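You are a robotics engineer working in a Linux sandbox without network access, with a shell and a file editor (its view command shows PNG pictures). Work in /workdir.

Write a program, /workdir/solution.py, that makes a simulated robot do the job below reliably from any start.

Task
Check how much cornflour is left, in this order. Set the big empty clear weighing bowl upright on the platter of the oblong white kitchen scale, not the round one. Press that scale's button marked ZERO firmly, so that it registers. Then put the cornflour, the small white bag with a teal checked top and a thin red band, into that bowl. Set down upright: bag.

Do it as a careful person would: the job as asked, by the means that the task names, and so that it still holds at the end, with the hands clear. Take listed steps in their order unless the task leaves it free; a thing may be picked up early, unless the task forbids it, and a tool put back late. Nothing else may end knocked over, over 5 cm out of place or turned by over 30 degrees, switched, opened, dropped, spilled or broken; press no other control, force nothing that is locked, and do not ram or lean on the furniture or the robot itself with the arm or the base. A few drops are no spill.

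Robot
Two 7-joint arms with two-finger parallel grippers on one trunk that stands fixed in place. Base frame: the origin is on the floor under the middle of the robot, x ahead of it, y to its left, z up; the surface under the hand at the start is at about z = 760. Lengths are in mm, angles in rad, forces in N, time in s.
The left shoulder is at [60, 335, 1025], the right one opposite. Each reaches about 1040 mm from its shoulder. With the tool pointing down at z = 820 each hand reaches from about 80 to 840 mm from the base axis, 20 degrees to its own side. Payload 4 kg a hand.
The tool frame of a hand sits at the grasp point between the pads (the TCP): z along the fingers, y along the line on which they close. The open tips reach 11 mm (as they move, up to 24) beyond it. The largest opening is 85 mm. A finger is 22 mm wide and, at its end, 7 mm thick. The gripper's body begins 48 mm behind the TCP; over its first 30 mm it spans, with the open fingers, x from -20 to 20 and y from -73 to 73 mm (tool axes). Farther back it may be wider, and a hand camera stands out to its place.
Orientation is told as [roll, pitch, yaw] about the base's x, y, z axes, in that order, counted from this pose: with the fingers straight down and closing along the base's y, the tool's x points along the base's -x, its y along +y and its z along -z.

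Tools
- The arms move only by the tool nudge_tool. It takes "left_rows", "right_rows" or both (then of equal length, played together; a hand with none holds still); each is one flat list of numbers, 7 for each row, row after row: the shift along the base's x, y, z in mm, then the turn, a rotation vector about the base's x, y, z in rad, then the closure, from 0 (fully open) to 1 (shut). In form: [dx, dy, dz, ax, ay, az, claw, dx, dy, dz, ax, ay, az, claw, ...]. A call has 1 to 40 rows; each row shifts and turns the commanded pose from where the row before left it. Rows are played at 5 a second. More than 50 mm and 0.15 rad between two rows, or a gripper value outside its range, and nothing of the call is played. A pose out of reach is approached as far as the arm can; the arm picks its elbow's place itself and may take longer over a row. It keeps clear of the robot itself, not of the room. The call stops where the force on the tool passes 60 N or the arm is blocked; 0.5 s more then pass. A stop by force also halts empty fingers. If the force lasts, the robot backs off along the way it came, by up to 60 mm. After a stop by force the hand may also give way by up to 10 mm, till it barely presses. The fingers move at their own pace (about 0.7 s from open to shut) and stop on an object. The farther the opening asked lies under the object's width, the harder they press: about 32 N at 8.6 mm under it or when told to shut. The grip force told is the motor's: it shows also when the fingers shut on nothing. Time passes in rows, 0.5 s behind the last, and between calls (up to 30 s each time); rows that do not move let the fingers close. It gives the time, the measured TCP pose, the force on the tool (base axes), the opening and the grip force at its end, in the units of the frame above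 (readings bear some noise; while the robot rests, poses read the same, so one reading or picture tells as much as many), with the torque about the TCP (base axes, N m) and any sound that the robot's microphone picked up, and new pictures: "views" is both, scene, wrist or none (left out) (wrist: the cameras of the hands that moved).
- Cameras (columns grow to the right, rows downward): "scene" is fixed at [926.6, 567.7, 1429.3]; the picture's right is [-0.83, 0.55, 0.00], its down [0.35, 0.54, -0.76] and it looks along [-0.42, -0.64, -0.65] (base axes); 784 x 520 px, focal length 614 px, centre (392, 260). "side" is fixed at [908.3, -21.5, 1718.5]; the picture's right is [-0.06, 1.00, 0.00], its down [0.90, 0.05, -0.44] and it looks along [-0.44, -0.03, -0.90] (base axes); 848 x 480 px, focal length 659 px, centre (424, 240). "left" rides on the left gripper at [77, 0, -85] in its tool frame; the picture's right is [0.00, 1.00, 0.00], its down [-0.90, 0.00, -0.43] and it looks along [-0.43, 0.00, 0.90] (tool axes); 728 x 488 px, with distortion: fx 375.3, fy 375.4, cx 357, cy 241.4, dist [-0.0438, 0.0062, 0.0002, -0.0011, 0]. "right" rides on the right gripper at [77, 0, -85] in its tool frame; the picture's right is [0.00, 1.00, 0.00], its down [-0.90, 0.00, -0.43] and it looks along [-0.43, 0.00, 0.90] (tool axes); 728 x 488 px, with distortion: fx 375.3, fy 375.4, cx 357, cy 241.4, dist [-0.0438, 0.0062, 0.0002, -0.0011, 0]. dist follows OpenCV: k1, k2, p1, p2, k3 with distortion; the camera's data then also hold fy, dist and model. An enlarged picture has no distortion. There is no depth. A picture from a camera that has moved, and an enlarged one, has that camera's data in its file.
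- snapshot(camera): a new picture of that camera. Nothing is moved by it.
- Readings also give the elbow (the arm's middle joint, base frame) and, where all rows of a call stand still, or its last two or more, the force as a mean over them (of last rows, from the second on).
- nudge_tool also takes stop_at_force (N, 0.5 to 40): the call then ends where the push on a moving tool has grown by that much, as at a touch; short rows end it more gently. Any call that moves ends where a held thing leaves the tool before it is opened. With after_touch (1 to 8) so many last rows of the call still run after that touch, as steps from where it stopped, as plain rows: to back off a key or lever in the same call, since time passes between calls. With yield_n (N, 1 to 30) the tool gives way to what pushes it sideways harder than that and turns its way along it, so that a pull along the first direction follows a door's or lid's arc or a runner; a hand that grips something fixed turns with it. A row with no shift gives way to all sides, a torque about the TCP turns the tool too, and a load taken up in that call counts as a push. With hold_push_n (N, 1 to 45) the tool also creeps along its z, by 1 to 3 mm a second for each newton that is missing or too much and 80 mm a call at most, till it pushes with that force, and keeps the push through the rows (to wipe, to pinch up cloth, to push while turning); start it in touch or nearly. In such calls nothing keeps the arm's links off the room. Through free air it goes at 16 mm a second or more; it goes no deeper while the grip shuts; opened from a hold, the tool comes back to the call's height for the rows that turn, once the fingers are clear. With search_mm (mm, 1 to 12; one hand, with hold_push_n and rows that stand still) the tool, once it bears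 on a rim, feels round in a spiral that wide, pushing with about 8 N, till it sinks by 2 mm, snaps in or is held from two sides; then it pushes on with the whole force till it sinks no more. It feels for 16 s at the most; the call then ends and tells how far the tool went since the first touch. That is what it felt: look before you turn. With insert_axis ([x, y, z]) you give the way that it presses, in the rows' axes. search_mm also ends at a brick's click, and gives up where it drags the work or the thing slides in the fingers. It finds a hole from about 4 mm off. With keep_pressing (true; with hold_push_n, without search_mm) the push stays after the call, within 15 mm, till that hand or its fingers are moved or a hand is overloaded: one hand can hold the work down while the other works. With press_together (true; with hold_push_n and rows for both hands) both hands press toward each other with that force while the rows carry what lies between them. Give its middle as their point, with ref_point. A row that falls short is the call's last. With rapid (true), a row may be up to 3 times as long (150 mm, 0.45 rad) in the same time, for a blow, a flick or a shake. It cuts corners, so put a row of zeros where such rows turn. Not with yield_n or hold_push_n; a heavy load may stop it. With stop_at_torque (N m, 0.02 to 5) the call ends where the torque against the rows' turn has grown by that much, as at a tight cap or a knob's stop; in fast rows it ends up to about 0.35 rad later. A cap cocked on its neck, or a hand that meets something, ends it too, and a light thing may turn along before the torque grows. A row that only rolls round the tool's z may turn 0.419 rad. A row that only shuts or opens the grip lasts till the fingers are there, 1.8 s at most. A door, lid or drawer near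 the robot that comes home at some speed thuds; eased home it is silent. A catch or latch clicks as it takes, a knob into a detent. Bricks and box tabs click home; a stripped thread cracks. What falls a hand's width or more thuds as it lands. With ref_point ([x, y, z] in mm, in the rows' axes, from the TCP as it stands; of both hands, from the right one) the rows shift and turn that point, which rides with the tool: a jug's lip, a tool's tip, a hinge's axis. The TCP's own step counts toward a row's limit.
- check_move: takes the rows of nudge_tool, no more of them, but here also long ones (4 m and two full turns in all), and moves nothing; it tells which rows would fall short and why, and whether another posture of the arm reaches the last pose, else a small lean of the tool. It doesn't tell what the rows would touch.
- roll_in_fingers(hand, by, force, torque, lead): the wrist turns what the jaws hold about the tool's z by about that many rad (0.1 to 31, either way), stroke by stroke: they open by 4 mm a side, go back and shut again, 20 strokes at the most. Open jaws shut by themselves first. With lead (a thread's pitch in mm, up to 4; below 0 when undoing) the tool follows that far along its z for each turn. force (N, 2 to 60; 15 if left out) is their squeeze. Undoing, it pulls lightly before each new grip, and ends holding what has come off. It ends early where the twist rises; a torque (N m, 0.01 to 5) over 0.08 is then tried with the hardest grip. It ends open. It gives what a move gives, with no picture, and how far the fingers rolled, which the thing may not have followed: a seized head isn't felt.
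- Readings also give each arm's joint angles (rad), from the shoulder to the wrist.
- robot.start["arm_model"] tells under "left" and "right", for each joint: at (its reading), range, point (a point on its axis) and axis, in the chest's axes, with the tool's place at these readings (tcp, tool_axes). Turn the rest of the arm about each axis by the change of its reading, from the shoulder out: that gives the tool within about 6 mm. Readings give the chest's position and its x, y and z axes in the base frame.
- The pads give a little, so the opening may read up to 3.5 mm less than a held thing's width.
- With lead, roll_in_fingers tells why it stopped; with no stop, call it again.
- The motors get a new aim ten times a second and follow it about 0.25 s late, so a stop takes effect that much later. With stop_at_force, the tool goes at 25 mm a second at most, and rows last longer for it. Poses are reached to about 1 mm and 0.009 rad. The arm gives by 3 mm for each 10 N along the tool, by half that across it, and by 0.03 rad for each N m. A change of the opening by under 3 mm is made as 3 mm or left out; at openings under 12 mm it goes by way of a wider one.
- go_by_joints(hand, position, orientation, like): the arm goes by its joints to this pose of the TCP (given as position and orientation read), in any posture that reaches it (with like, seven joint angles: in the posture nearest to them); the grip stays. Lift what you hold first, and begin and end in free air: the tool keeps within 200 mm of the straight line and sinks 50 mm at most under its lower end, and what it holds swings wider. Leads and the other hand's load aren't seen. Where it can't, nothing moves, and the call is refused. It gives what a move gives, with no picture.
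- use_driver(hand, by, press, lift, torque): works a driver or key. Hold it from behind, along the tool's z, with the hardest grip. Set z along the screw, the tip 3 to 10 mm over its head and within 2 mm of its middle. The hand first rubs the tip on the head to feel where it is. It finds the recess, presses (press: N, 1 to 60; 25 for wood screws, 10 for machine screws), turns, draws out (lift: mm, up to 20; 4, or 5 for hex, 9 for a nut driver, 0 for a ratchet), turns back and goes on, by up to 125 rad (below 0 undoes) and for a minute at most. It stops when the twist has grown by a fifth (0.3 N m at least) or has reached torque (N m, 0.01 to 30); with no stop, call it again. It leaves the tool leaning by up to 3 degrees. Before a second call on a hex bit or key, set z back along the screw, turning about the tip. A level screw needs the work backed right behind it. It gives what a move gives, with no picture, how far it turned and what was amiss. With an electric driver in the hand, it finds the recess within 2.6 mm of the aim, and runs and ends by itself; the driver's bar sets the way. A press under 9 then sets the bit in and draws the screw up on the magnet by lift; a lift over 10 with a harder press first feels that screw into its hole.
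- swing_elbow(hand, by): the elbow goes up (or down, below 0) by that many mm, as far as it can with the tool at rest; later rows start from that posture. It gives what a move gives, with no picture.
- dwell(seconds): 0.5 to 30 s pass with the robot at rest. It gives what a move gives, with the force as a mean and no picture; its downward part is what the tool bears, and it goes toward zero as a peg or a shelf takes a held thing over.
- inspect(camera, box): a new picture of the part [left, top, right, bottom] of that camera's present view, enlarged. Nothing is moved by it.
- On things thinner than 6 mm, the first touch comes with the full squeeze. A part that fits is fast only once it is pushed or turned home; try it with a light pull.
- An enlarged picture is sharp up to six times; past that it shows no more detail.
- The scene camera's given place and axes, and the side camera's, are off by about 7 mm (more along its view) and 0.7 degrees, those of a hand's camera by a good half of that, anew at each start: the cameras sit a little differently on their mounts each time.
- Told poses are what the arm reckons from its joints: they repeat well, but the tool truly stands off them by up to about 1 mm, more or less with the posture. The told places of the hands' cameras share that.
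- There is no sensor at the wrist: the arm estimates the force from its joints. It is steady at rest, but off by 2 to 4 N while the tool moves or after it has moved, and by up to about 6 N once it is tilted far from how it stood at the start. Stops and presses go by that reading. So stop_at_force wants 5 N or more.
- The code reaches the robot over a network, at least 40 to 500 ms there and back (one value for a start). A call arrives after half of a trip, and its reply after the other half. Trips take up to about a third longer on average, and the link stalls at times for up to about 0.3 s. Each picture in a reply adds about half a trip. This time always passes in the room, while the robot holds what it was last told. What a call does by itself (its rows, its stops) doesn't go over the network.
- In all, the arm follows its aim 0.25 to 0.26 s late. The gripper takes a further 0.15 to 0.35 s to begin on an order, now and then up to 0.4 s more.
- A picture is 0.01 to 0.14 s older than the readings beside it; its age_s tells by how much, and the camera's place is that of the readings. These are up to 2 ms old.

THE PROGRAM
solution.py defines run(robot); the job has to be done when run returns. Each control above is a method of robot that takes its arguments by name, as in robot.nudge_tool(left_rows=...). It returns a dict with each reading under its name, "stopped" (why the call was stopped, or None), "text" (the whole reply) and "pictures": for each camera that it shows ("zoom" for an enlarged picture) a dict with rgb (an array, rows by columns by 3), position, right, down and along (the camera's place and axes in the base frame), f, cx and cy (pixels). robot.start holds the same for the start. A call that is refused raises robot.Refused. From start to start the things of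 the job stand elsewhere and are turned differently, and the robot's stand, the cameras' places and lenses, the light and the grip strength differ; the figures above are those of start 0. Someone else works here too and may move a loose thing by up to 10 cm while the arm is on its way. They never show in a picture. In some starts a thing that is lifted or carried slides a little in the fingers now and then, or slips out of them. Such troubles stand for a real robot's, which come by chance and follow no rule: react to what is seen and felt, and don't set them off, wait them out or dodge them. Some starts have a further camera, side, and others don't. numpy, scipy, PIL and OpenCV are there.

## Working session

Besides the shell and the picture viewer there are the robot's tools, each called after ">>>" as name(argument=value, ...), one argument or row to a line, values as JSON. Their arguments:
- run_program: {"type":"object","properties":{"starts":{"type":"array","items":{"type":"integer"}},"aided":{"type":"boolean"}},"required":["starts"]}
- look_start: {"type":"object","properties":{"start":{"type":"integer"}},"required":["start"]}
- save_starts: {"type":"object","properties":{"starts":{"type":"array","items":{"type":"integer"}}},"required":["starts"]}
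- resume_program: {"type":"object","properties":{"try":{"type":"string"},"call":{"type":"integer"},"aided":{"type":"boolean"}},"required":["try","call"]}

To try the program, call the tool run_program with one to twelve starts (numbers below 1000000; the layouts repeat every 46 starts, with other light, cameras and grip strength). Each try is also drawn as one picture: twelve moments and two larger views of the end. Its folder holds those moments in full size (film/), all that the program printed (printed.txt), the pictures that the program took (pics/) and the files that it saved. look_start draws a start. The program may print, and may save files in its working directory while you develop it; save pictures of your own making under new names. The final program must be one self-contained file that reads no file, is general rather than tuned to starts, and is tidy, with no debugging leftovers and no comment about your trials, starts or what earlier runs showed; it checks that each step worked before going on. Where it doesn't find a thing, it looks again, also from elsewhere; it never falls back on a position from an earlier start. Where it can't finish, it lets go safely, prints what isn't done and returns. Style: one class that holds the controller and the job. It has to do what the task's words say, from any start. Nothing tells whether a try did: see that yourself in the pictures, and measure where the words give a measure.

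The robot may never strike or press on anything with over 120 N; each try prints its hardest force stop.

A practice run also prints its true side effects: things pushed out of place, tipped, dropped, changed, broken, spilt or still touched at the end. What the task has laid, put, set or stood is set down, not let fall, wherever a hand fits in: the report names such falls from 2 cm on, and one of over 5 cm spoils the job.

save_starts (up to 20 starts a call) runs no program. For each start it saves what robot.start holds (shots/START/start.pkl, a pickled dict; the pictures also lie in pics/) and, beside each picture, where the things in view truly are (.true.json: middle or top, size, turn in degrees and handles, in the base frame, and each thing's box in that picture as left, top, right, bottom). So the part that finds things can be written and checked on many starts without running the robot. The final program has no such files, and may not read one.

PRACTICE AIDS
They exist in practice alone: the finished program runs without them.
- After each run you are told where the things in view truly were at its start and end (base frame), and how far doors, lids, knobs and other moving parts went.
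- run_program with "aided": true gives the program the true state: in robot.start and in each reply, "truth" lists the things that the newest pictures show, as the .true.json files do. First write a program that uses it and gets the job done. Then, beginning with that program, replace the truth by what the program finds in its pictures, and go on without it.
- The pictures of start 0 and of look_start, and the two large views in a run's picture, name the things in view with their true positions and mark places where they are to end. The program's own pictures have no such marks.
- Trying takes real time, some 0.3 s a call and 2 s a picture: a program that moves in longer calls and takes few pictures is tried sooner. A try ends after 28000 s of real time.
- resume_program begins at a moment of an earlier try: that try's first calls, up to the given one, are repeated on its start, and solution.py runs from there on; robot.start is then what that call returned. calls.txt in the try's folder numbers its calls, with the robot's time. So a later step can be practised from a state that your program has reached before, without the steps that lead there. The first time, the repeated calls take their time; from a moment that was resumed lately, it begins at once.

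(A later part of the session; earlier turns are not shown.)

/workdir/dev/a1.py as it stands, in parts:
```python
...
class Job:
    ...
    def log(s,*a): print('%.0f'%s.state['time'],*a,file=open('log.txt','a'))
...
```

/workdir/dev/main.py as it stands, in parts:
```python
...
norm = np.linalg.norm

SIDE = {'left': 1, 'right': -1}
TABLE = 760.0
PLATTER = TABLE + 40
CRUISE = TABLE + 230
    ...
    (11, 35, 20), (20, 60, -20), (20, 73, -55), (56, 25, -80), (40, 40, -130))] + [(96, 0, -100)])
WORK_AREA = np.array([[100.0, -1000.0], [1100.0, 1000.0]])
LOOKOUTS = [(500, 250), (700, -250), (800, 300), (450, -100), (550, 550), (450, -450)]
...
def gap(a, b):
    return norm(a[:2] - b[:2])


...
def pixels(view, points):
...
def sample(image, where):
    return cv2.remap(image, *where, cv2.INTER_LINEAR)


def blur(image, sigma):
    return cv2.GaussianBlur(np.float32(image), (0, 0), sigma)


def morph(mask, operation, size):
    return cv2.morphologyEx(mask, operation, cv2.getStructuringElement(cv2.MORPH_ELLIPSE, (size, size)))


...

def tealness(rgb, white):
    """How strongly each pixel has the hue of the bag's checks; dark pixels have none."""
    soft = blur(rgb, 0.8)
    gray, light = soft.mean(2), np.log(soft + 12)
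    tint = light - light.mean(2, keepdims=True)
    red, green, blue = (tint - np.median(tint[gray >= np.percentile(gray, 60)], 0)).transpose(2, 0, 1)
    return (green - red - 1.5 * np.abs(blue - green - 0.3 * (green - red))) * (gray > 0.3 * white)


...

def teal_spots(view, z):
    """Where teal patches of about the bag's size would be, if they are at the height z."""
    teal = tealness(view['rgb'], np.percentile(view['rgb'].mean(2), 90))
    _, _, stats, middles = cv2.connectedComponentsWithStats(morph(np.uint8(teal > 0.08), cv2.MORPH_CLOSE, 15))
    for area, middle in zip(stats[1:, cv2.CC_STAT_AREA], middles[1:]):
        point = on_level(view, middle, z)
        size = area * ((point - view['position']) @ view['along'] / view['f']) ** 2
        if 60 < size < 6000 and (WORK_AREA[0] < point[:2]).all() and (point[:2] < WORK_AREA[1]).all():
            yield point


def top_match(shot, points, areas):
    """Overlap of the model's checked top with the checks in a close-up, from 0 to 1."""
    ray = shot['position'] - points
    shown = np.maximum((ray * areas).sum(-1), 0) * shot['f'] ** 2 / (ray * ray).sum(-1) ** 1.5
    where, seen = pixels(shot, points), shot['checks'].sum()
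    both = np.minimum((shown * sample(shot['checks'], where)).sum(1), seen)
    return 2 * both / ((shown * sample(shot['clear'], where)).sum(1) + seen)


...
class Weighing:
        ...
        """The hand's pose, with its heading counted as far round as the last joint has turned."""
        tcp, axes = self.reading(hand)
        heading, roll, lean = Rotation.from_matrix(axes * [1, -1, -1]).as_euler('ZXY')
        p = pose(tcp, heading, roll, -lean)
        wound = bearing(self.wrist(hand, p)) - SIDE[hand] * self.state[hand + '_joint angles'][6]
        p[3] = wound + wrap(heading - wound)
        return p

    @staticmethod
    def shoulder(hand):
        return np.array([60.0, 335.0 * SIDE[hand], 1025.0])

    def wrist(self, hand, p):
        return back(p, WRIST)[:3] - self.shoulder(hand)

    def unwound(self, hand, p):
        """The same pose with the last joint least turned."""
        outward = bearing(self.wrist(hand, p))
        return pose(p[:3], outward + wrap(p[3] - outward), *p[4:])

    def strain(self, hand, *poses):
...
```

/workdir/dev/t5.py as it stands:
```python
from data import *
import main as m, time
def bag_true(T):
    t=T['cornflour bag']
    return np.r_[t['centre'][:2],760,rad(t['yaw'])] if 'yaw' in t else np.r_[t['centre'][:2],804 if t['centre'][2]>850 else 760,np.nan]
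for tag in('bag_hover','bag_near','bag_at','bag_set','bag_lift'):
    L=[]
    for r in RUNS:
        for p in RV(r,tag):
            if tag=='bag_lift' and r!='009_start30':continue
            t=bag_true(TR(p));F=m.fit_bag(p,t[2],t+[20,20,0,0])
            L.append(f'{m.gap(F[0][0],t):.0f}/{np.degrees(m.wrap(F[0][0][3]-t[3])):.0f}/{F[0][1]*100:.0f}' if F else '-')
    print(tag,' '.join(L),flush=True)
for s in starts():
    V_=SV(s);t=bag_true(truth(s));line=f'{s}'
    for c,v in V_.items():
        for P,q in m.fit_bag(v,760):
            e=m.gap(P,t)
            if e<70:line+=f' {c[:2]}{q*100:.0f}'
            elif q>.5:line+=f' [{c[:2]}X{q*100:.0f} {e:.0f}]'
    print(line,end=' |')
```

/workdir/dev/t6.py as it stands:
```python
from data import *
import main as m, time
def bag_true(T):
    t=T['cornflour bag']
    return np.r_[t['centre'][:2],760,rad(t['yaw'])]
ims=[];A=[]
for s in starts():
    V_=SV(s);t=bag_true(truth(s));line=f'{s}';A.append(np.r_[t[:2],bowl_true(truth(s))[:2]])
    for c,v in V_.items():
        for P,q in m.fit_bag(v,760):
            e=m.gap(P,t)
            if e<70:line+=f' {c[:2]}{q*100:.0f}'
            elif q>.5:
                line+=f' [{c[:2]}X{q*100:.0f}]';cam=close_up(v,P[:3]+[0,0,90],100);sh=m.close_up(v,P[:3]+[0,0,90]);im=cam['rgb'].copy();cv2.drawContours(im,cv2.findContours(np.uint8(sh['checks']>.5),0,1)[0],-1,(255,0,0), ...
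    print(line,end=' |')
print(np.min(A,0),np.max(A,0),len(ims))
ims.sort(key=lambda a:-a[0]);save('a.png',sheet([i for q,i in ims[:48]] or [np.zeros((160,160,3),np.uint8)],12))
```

View /workdir/out/a.png

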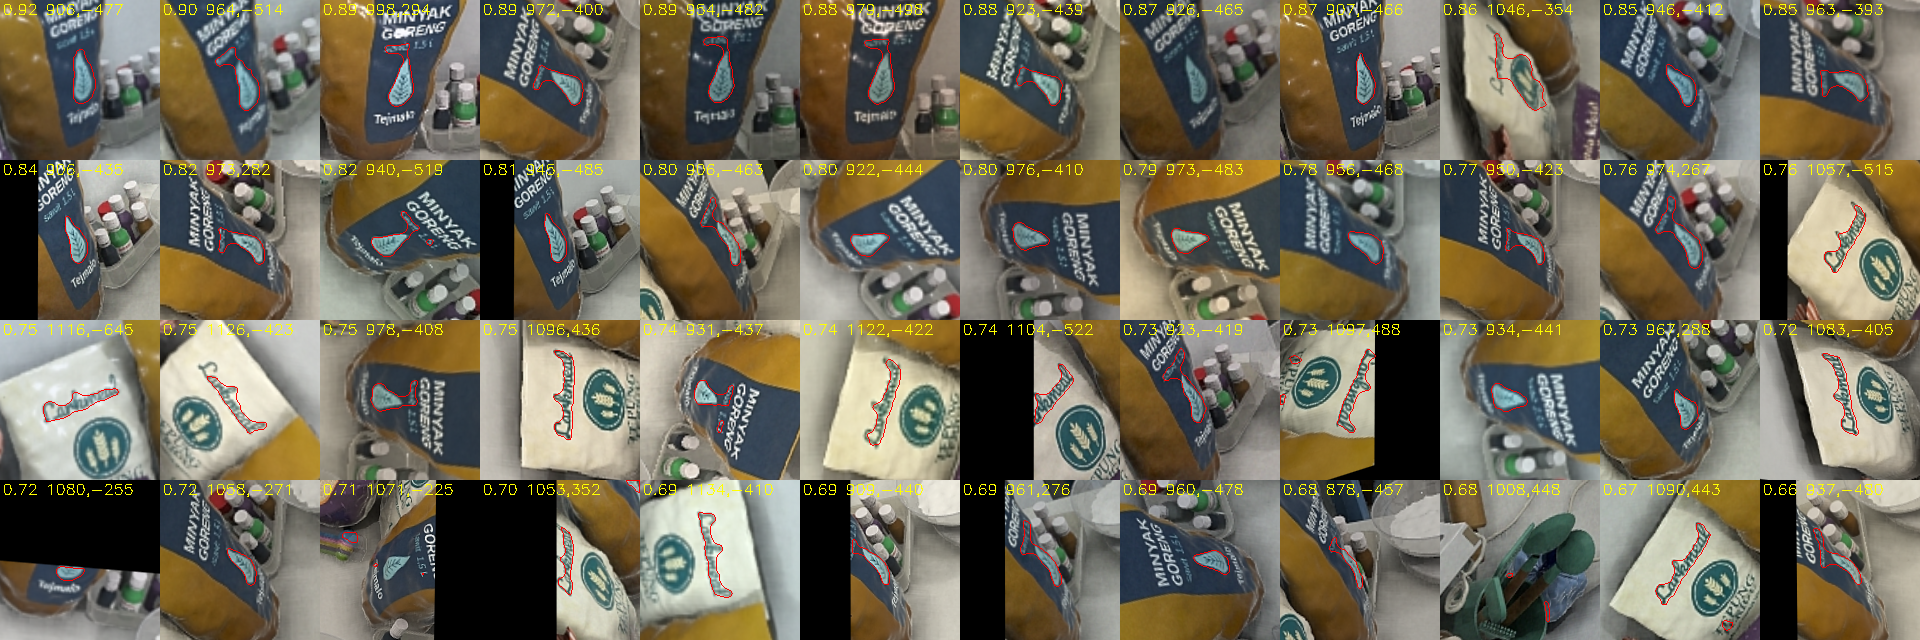

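```bash
cd /workdir/dev; python - <<'E'
s=open('main.py').read()
a=s.index('def tealness');b=s.index('def teal_spots')
s=s[:a]+'''def colours(rgb, white):
    """Per pixel: lightness, how much it has the hue of the bag's checks, and how vivid it is."""
    soft = blur(rgb, 0.8)
    lightness, light = soft.mean(2) / white, np.log(soft + 12)
    tint = light - light.mean(2, keepdims=True)
    tint -= np.median(tint[lightness >= np.percentile(lightness, 60)], 0)
    red, green, blue = tint.transpose(2, 0, 1)
    teal = green - red - 1.5 * np.abs(blue - green - 0.3 * (green - red))
    return lightness, teal * (lightness > 0.3), np.ptp(tint, axis=2)


def white_level(view):
    return np.percentile(view['rgb'].mean(2), 90)


def close_up(view, point, reach=100, cell=1.25):
    """A view aimed at a point, with masks of pale teal checks, of unhidden and of vivid parts."""
    ray = point - view['position']
    along = ray / norm(ray)
    right = np.cross(view['down'], along)
    right /= norm(right)
    down = np.cross(along, right)
    marks = np.arange(-reach + cell / 2, reach, cell)
    rgb = sample(view['rgb'], pixels(view, point + marks[:, None] * right + marks[:, None, None] * down))
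    lightness, teal, vivid = colours(rgb, white_level(view))
    _, parts = cv2.connectedComponents(morph(np.uint8(teal > 0.024), cv2.MORPH_OPEN, 4))
    checks = np.zeros(teal.shape, np.uint8)
    for label in np.setdiff1d(parts[teal > 0.09], 0):
        part = parts == label
        if np.median(lightness[part]) > 0.42 and np.percentile(teal[part], 80) < 0.26:
            checks[part] = 1
    checks = morph(checks, cv2.MORPH_CLOSE, 15)
    hidden = (lightness < 0.3) & ((vivid < 0.25) | (lightness < 0.05))
    return dict(position=view['position'], right=right, down=down, along=along, f=norm(ray) / cell,
                cx=reach / cell, cy=reach / cell, checks=blur(checks, 1.5), clear=blur(1 - 0.7 * hidden, 1.5),
                vivid=blur((vivid > 0.3) & ~hidden & (checks == 0), 4))


'''+s[b:]
s=s.replace("""    teal = tealness(view['rgb'], np.percentile(view['rgb'].mean(2), 90))
""","""    teal = colours(view['rgb'], white_level(view))[1]
""")
s=s.replace("""    return 2 * both / ((shown * sample(shot['clear'], where)).sum(1) + seen)
""","""    overlap = 2 * both / ((shown * sample(shot['clear'], where)).sum(1) + seen)
    return overlap - sample(shot['vivid'], where).mean(1)
""")
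open('main.py','w').write(s)
E
python t6.py ; python t5.py | head -5
```

```text
0 sc91 le90 si91 |1 sc89 [scX73] si88 [siX62] [siX60] |2 sc88 le78 si83 [siX63] |3 sc90 le91 si65 |4 sc95 le89 si95 |5 sc88 le82 le82 si92 |6 sc89 ri91 le90 si78 |7 sc83 si83 |8 sc90 si90 |9 sc84 le91 si87 |10 sc91 [scX75] si83 [siX74] |11 sc94 [scX75] [scX71] le76 si91 |12 sc93 [scX52] le89 si92 |13 sc91 [scX57] le81 le78 si92 [siX71] |14 sc89 le90 si89 si89 [siX75] |15 sc94 ri92 le91 si92 |16 sc93 si92 [siX60] |17 sc90 si91 |18 sc88 [scX59] le91 si92 |19 sc93 [scX57] [scX57] le85 si91 |20 sc88 le89 si84 [siX73] |21 sc89 si94 |22 sc88 si92 |23 sc90 le93 si90 |24 sc88 sc88 le86 si85 [siX67] |25 sc93 le88 si93 |26 sc91 le93 si76 |27 sc93 [scX53] le91 si89 |28 sc92 [scX70] si40 |29 sc88 le88 si89 |30 sc90 [scX86] le86 si93 |31 sc92 le90 si95 |32 sc89 le89 si91 |33 sc94 le89 si90 |34 sc89 le72 si90 |35 sc68 si91 [siX51] |36 sc89 si91 |37 sc90 [scX53] si87 |38 sc95 si91 [siX69] |39 sc78 ri88 le93 si90 [siX66] |40 sc94 si94 [siX54] |41 sc88 le86 si91 |42 sc90 si91 |43 sc94 [scX61] le94 si88 |44 sc89 si85 [siX74] |45 sc90 [scX58] si89 |46 sc90 le92 si91 |47 sc91 le88 si90 |53 sc91 [scX55] si94 |54 sc88 si88 |58 sc93 le88 si89 |62 sc87 le65 si91 [siX68] |[ 229.  192.  254. -201.] [964. 907. 706. 532.] 31
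bag_hover 3/1/89 2/-0/92 3/1/91 17/nan/76 3/0/88 1/-1/89 3/-0/91 2/0/84 3/-3/83 4/-2/85 3/2/91 2/-1/90 2/-1/80 1/0/86
bag_near 3/-1/84 2/-0/90 3/1/89 19/nan/73 4/0/88 1/-1/88 1/-1/89 3/-3/84 2/-1/81 4/-2/85 3/2/89 2/-2/87 1/-1/84 0/-0/86
bag_at 8/-175/76 2/1/86 10/nan/85 28/nan/71 6/-3/81 6/nan/78 1/-1/84 5/-4/78 7/-10/83 6/-0/85 2/-1/83 3/-2/82 1/nan/82 5/-2/81
bag_set 7/nan/84 30/nan/84 - 4/nan/84 6/nan/85 4/nan/85 24/nan/86 6/nan/78 1/nan/81 11/nan/87 4/nan/83 6/nan/83 5/nan/83
bag_lift 12/nan/66 45/nan/61Exception ignored on flushing sys.stdout:
BrokenPipeError: [Errno 32] Broken pipe
```

View /workdir/out/a.png

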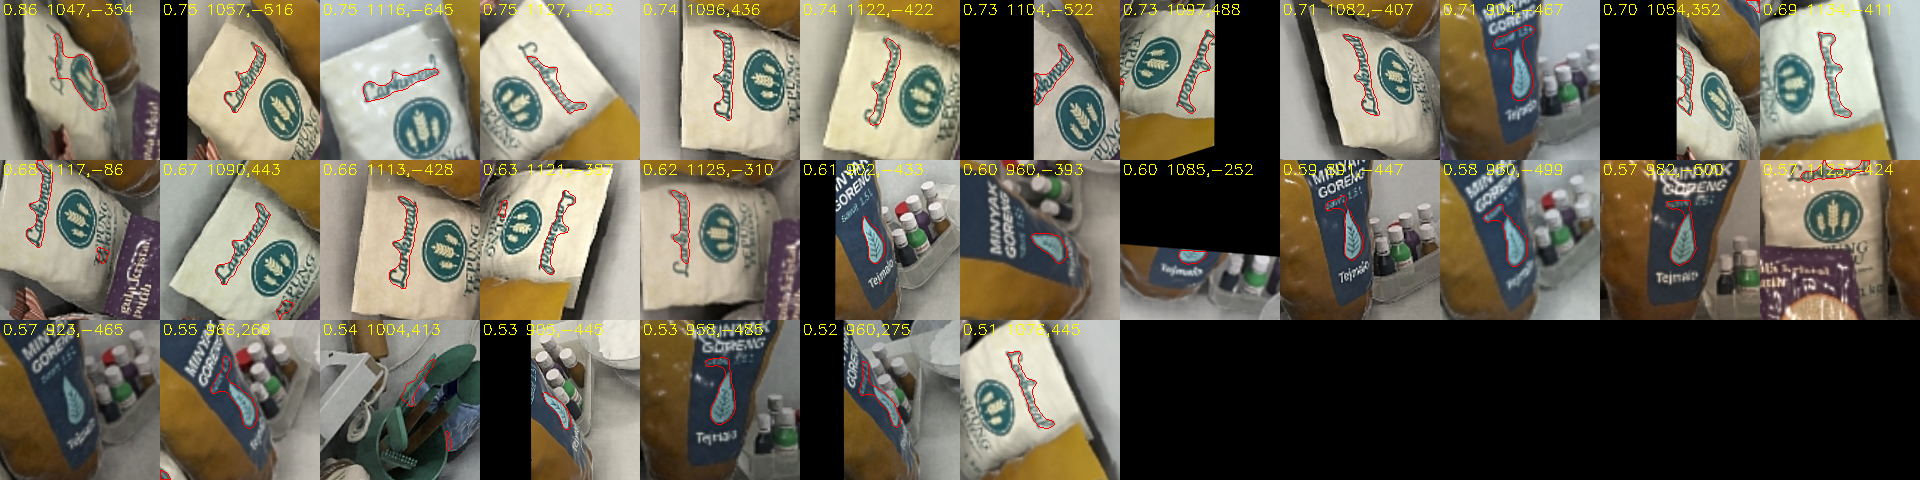

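```bash
cd /workdir/dev; python - <<'E'
s=open('main.py').read()
s=s.replace("""        if 60 < size < 6000 and (WORK_AREA[0] < point[:2]).all() and (point[:2] < WORK_AREA[1]).all():
""","""        if 60 < size < 6000 and point[0] > 100 and min(gap(point, at) for at in SHOULDER.values()) < 970:
""")
s=s.replace("WORK_AREA = np.array([[100.0, -1000.0], [1100.0, 1000.0]])","WORK_AREA = np.array([[150.0, -750.0], [1000.0, 850.0]])")
s=s.replace("SIDE = {'left': 1, 'right': -1}\n","SIDE = {'left': 1, 'right': -1}\nSHOULDER = {hand: np.array([60.0, 335.0 * side, 1025.0]) for hand, side in SIDE.items()}\n")
s=s.replace("""    @staticmethod
    def shoulder(hand):
        return np.array([60.0, 335.0 * SIDE[hand], 1025.0])

""","").replace("self.shoulder(hand)","SHOULDER[hand]")
s=s.replace("vivid=blur((vivid > 0.3) & ~hidden & (checks == 0), 4))","vivid=blur((vivid > 0.3) & ~hidden & (checks == 0), 7))")
open('main.py','w').write(s)
E
python t6.py | tail -c 1500; cat main.py dbg.py > ../solution.py; cat show.sh
```

```text
0 sc91 le90 si91 |1 sc89 si88 [siX61] [siX55] |2 sc88 le78 si83 |3 sc90 le91 si65 |4 sc95 le89 si95 |5 sc88 le82 le82 si92 |6 sc89 ri91 le90 si78 |7 sc83 si83 |8 sc90 si90 |9 sc84 le91 si87 |10 sc91 si83 |11 sc94 [scX67] le76 si91 |12 sc93 le89 si92 |13 sc91 le81 le78 si92 |14 sc89 le90 si89 si89 |15 sc94 ri92 le91 si92 |16 sc93 si92 |17 sc90 si91 |18 sc88 le91 si92 |19 sc92 le85 si91 |20 sc88 le89 si84 |21 sc89 si94 |22 sc88 si92 |23 sc90 le93 si90 |24 sc88 sc88 le86 si85 |25 sc93 le88 si93 |26 sc91 le93 si76 |27 sc93 le91 si89 |28 sc92 [scX69] si40 |29 sc88 le88 si89 |30 sc90 le86 si93 |31 sc92 le90 si95 |32 sc89 le89 si91 |33 sc94 le89 si90 |34 sc89 le72 si90 |35 sc68 si91 [siX52] |36 sc89 si91 |37 sc90 si87 |38 sc95 si91 |39 sc78 ri88 le93 si90 |40 sc94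 si94 |41 sc88 le86 si91 |42 sc90 si91 |43 sc94 [scX51] le94 si88 |44 sc89 si85 |45 sc90 [scX51] si89 |46 sc90 le92 si91 |47 sc91 le88 si90 |53 sc91 [scX53] si94 |54 sc88 si88 |58 sc93 le88 si89 |62 sc87 le61 si91 [siX68] |[ 229.  192.  254. -201.] [964. 907. 706. 532.] 9
#!/bin/bash
for n in "$@"; do for d in /workdir/runs/$(printf %03d $n)_*; do echo "== $(basename $d)"; sed -e "s/\.0\b//g; s/'//g; s/centre: //; s/foot_top_z/z/" $d/log.txt | cut -c1-${W:-170}; done; done
```

>>> run_program(
  starts=[100,101,102],
)

```text
start 100: the program ran to its end; ended at 109 s after 58 calls; force stops 0; side effects: none; picture: runs/011_start100/film.png
truly, at the start (base frame, mm): weighing bowl middle [378.0, 506.0, 793.0], turned -95.0 degrees; scale platter top [672.0, 218.0, 800.0], turned -90.0 degrees; scale zero button middle [582.0, 271.0, 787.0], slid to -0.0 (shut 0.0, open 2.0); cornflour bag middle [229.0, 884.0, 822.0], turned -132.0 degrees; scale bowl top [378.0, 506.0, 764.0], turned -95.0 degrees; dough ball middle [582.0, 694.0, 773.0]; dough piece middle [651.0, 579.0, 770.0]; dough piece middle [655.0, 520.0, 772.0]; dough ball middle [624.0, 697.0, 774.0]; work tray middle [658.0, 519.0, 774.0], turned -86.0 degrees; dough ball middle [564.0, 747.0, 773.0]; dough piece middle [667.0, 503.0, 773.0]; dough ball middle [612.0, 744.0, 774.0]; dough piece middle [697.0, 500.0, 772.0]; dough ball middle [670.0, 701.0, 773.0]; dough piece middle [687.0, 474.0, 771.0]
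truly, at the end (base frame, mm): weighing bowl middle [673.0, 217.0, 833.0], turned 61.0 degrees; scale platter top [672.0, 218.0, 800.0], turned -90.0 degrees; scale zero button middle [583.0, 271.0, 787.0], slid to -0.0 (shut 0.0, open 2.0); cornflour bag middle [682.0, 222.0, 866.0]; scale bowl top [673.0, 217.0, 804.0], turned 61.0 degrees; dough ball middle [582.0, 694.0, 773.0]; dough ball middle [564.0, 747.0, 773.0]; dough ball middle [624.0, 697.0, 774.0]; dough ball middle [612.0, 744.0, 774.0]; dough piece middle [651.0, 579.0, 770.0]; dough piece middle [655.0, 520.0, 772.0]; work tray middle [658.0, 519.0, 774.0], turned -86.0 degrees; dough ball middle [611.0, 795.0, 772.0]; dough piece middle [667.0, 503.0, 773.0]
truly, parts that move: scale zero button slides from 0 (shut) to 2 (open) mm: -0 at the start, -0 to 1.5 on the way, -0 at the end; scale power button slides from 0 (shut) to 2 (open) mm: -0 at the start, -0 to -0 on the way, -0 at the end; round scale tare button slides from 0 (shut) to 2 (open) mm: -0 at the start, -0 to -0 on the way, -0 at the end; round scale power button slides from 0 (shut) to 2 (open) mm: -0 at the start, -0 to -0 on the way, -0 at the end
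Done: the cornflour stands in the bowl on the zeroed scale.

start 101: the program ran to its end; ended at 131 s after 57 calls; force stops 0; side effects: none; picture: runs/011_start101/film.png
truly, at the start (base frame, mm): weighing bowl middle [513.0, 101.0, 793.0], turned -85.0 degrees; scale platter top [700.0, -250.0, 800.0], turned -135.0 degrees; scale zero button middle [675.0, -149.0, 787.0], slid to -0.0 (shut 0.0, open 2.0); cornflour bag middle [703.0, 401.0, 822.0], turned 126.0 degrees; scale bowl top [513.0, 101.0, 764.0], turned -85.0 degrees; kitchen scale middle [707.0, -218.0, 780.0], turned 171.0 degrees; scale power button middle [761.0, -163.0, 787.0], slid to -0.0 (shut 0.0, open 2.0); round scale tare button middle [756.0, -339.0, 782.0], slid to -0.0 (shut 0.0, open 2.0); round scale power button middle [782.0, -339.0, 782.0], slid to -0.0 (shut 0.0, open 2.0); flour bowl middle [770.0, -428.0, 816.0], turned -130.0 degrees; round scale middle [770.0, -406.0, 774.0], turned -179.0 degrees; spatula middle [821.0, -75.0, 766.0], turned -48.0 degrees
truly, at the end (base frame, mm): weighing bowl middle [703.0, -250.0, 833.0], turned -165.0 degrees; scale platter top [700.0, -250.0, 800.0], turned -135.0 degrees; scale zero button middle [675.0, -149.0, 787.0], slid to -0.0 (shut 0.0, open 2.0); cornflour bag middle [706.0, -260.0, 866.0]; scale bowl top [703.0, -250.0, 804.0], turned -165.0 degrees
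truly, parts that move: scale zero button slides from 0 (shut) to 2 (open) mm: -0 at the start, -0 to 1.5 on the way, -0 at the end; scale power button slides from 0 (shut) to 2 (open) mm: -0 at the start, -0 to -0 on the way, -0 at the end; round scale tare button slides from 0 (shut) to 2 (open) mm: -0 at the start, -0 to -0 on the way, -0 at the end; round scale power button slides from 0 (shut) to 2 (open) mm: -0 at the start, -0 to -0 on the way, -0 at the end
Done: the cornflour stands in the bowl on the zeroed scale.

start 102: the program ran to its end; ended at 112 s after 55 calls; force stops 0; side effects: none; picture: runs/011_start102/film.png
truly, at the start (base frame, mm): weighing bowl middle [536.0, 37.0, 793.0], turned 142.0 degrees; scale platter top [665.0, -286.0, 800.0], turned -135.0 degrees; scale zero button middle [639.0, -184.0, 787.0], slid to -0.0 (shut 0.0, open 2.0); cornflour bag middle [942.0, 397.0, 822.0], turned 59.0 degrees; scale bowl top [536.0, 37.0, 764.0], turned 142.0 degrees; kitchen scale middle [672.0, -253.0, 780.0], turned 171.0 degrees; scale power button middle [726.0, -198.0, 787.0], slid to -0.0 (shut 0.0, open 2.0); spatula middle [786.0, -110.0, 766.0], turned -48.0 degrees; flour bowl middle [735.0, -463.0, 816.0], turned -130.0 degrees; round scale middle [734.0, -441.0, 774.0], turned -179.0 degrees; dough piece middle [857.0, -115.0, 771.0]; dough piece middle [872.0, -153.0, 770.0]; dough piece middle [863.0, -80.0, 773.0]
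truly, at the end (base frame, mm): weighing bowl middle [668.0, -283.0, 833.0], turned -163.0 degrees; scale platter top [665.0, -286.0, 800.0], turned -135.0 degrees; scale zero button middle [639.0, -184.0, 787.0], slid to -0.0 (shut 0.0, open 2.0); cornflour bag middle [660.0, -286.0, 866.0]; scale bowl top [668.0, -283.0, 804.0], turned -163.0 degrees
truly, parts that move: scale zero button slides from 0 (shut) to 2 (open) mm: -0 at the start, -0 to 1.5 on the way, -0 at the end; scale power button slides from 0 (shut) to 2 (open) mm: -0 at the start, -0 to -0 on the way, -0 at the end; round scale tare button slides from 0 (shut) to 2 (open) mm: -0 at the start, -0 to -0 on the way, -0 at the end; round scale power button slides from 0 (shut) to 2 (open) mm: -0 at the start, -0 to -0 on the way, -0 at the end
Done: the cornflour stands in the bowl on the zeroed scale.
```

```bash
cd /workdir/dev; ./show.sh 11
```

```text
== 011_start100
     mount ([-2,0,1],0.68) 0.2s
     mount ([-3,-2,-9],0.79) 0.1s
   0 find scale
  16  look_at ([676,220,810]) left
       scale left#4 ([674,217,760,126],0.69) 0.3s
     scale scene#0 ([692,227,760,126],0.46) 0.2s
     scale side#3 ([666,216,760,126],0.37) 0.2s
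  16 find bag
      bag scene#0 (([253,891,760,230],0.81)) 0.1s
      bag right#1 () 0.1s
      bag left#2 () 0.1s
      bag side#3 (([221,880,760,226],0.89),([954,285,760,351],0.42)) 0.2s
  22  look_at ([221,880,810]) left
       bag left#5 (([232,885,760,227],0.88),([232,885,760,226],0.88)) 0.2s
  22 find bowl
  26  look_at ([385,508,810]) left
       bowl left#6 ([381,505,760,85],0.70) 0.2s
  26 transfer bowl
  32  take_aim (left,[298,513,810,85,-24,-30],-0.45,838.00)
        bowl left#7 ([379,508,760,86],0.52) 0.2s
        bowl left#8 ([307,484,760,86],0.56) 0.2s
  34  close_in GONE
  36 transfer bowl
  43  take_aim (left,[391,478,810,-94,-24,0],2.67,838.00)
        bowl left#9 ([306,480,760,84],0.62) 0.2s
        bowl left#10 ([306,480,760,84],0.58) 0.2s
        bowl left#11 ([306,478,760,85],0.37) 0.2s
  48  grip left 1 w 3 f 18
       scale left#12 ([674,219,760,126],0.59) 0.4s
  57  set_down bowl left [602,262,850,59,-24,0]
  61   move SHORT left [0,-1,4,0,0,0] stopped in row 10 (left hand): the force on the tool changed
  62   grip left 0.6 w 33.8 f 0
  64 transfer -> left
      bowl left#13 ([673,219,800,61],0.53) 0.2s
  64 press_zero
       scale left#14 ([673,217,760,126],0.66) 0.3s
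  75  move HEARD click F [0.6, 0.3, 13.1] SHORT left [0,0,6,0,0,0] None
  77  move SHORT left [-1,0,-6,0,0,0] None
  77 transfer bag
  82  take_aim (left,[234,883,830,39,0,0],0.37,890.00)
        bag left#15 (([233,883,760,231],0.86)) 0.1s
        bag left#16 (([231,884,760,230],0.85)) 0.1s
        bag left#17 (([231,888,760,227],0.77)) 0.1s
  87  grip left 0.87 w 16.7 f 13.9
       bowl left#18 ([676,219,800,61],0.42) 0.2s
  97  set_down bag left [679,218,874,60,0,0]
 103   grip left 0.1 w 76.8 f 0
 104 transfer -> left
      bag left#19 (([681,221,804,252],0.81),([681,222,804,253],0.67)) 0.2s
== 011_start101
     mount ([4,-2,8],0.80) 0.3s
     mount ([-2,0,4],0.76) 0.1s
   0 find scale
  16  look_at ([703,-248,810]) right
       scale right#4 ([699,-251,760,81],0.67) 0.3s
     scale scene#0 ([703,-219,760,79],0.46) 0.2s
     scale side#3 ([696,-246,760,81],0.51) 0.3s
  16 find bag
      bag scene#0 (([716,411,760,130],0.90)) 0.1s
      bag right#1 () 0.1s
      bag left#2 (([704,401,760,125],0.86)) 0.1s
      bag side#3 (([701,406,760,127],0.88)) 0.1s
  25  look_at ([716,411,810]) left
       bag left#5 (([703,396,760,124],0.91)) 0.1s
  25 find bowl
  31  look_at ([520,103,810]) left
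       bowl left#6 ([512,99,760,94],0.64) 0.2s
  31 transfer bowl
  43  take_aim (right,[429,93,810,94,-24,15],-1.40,838.00)
        bowl right#7 ([512,100,760,96],0.52) 0.2s
        bowl right#8 ([512,101,760,96],0.39) 0.2s
        bowl right#9 ([512,102,760,8],0.17) 0.2s
  48   sight NOT SEEN bowl
  51  grip right 1 w 3.2 f 39.5
       scale right#10 ([700,-250,760,81],0.58) 0.4s
  60  set_down bowl right [679,-169,850,14,-24,15]
  66   grip right 0.6 w 34 f 0
  68 transfer -> right
      bowl right#11 ([703,-250,800,15],0.48) 0.2s
  68 press_zero
       scale right#12 ([699,-249,760,81],0.59) 0.4s
  81  move HEARD click F [-7.2, -0.9, 10.5] SHORT right [0,0,5,0,0,0] None
  83  move SHORT right [0,0,-6,0,0,0] None
  83 transfer bag
  96  take_aim (left,[696,404,839,-64,0,48],0.69,890.00)
        bag left#13 (([702,401,760,126],0.88),([702,400,760,126],0.87)) 0.2s
        bag left#14 (([702,399,760,126],0.86),([704,397,760,124],0.82)) 0.2s
        bag left#15 (([704,374,760,303],0.76),([707,384,760,125],0.74)) 0.2s
 101   sight NOT SEEN bag
 105  grip left 0.87 w 13.6 f 17
       bowl left#16 ([787,-387,800,136],0.18) 0.2s
       bowl scene#17 ([725,-124,800,180],0.36) 0.2s
       bowl side#18 ([702,-254,800,11],0.29) 0.2s
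 116  set_down bag left [692,-253,883,-24,0,48]
 122   grip left 0.1 w 76.8 f 0.1
 124 transfer -> left
      bag left#19 (([702,-256,804,170],0.81),([701,-256,804,171],0.79)) 0.2s
== 011_start102
     mount ([-3,-1,-3],0.72) 0.2s
     mount ([-6,-2,7],0.80) 0.2s
   0 find scale
  15  look_at ([661,-281,810]) right
       scale right#4 ([666,-285,760,82],0.71) 0.3s
     scale scene#0 ([664,-292,760,81],0.44) 0.2s
     scale side#3 ([662,-281,760,81],0.50) 0.3s
  15 find bag
      bag scene#0 (([947,394,760,58],0.92),([899,-477,760,88],0.43)) 0.2s
      bag right#1 () 0.1s
      bag left#2 () 0.1s
      bag side#3 (([938,398,760,57],0.85)) 0.1s
  24  look_at ([947,394,810]) left
       bag left#5 (([943,396,760,61],0.86)) 0.1s
  24 find bowl
  29  look_at ([535,37,810]) left
       bowl left#6 ([537,37,760,142],0.70) 0.2s
  29 transfer bowl
  33  take_aim (left,[588,103,810,-38,-24,15],0.92,838.00)
        bowl left#7 ([537,37,760,140],0.53) 0.2s
        bowl left#8 ([539,38,760,142],0.41) 0.2s
        bowl left#9 ([540,38,760,141],0.23) 0.2s
  39  grip left 1 w 3.2 f 33.7
       scale left#10 ([666,-284,760,81],0.57) 0.4s
  45  set_down bowl left [645,-203,850,15,-24,15]
  49   move SHORT left [2,-1,4,0,0,0] stopped in row 10 (left hand): the force on the tool changed
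  51   grip left 0.6 w 34 f 0.2
  52 transfer -> left
      bowl left#11 ([668,-283,800,17],0.55) 0.2s
  52 press_zero
       scale right#12 ([667,-285,760,82],0.58) 0.4s
  68  move HEARD click F [-4.3, -1.3, 9.7] SHORT right [0,0,7,0,0,0] None
  70  move SHORT right [-1,1,-6,0,0,0] None
  70 transfer bag
  81  take_aim (left,[925,378,853,43,0,48],-1.17,890.00)
        bag left#13 (([944,400,760,60],0.88)) 0.1s
        bag left#14 (([942,399,760,59],0.88)) 0.1s
        bag left#15 (([941,398,760,59],0.87)) 0.1s
  88  grip left 0.87 w 13.6 f 12.8
       bowl left#16 ([670,-282,800,16],0.29) 0.2s
  99  set_down bag left [646,-272,897,-24,0,48]
 105   grip left 0.1 w 77.2 f 0.1
 107 transfer -> left
      bag left#17 (([683,-318,804,310],0.82),([665,-291,804,348],0.82)) 0.3s
```

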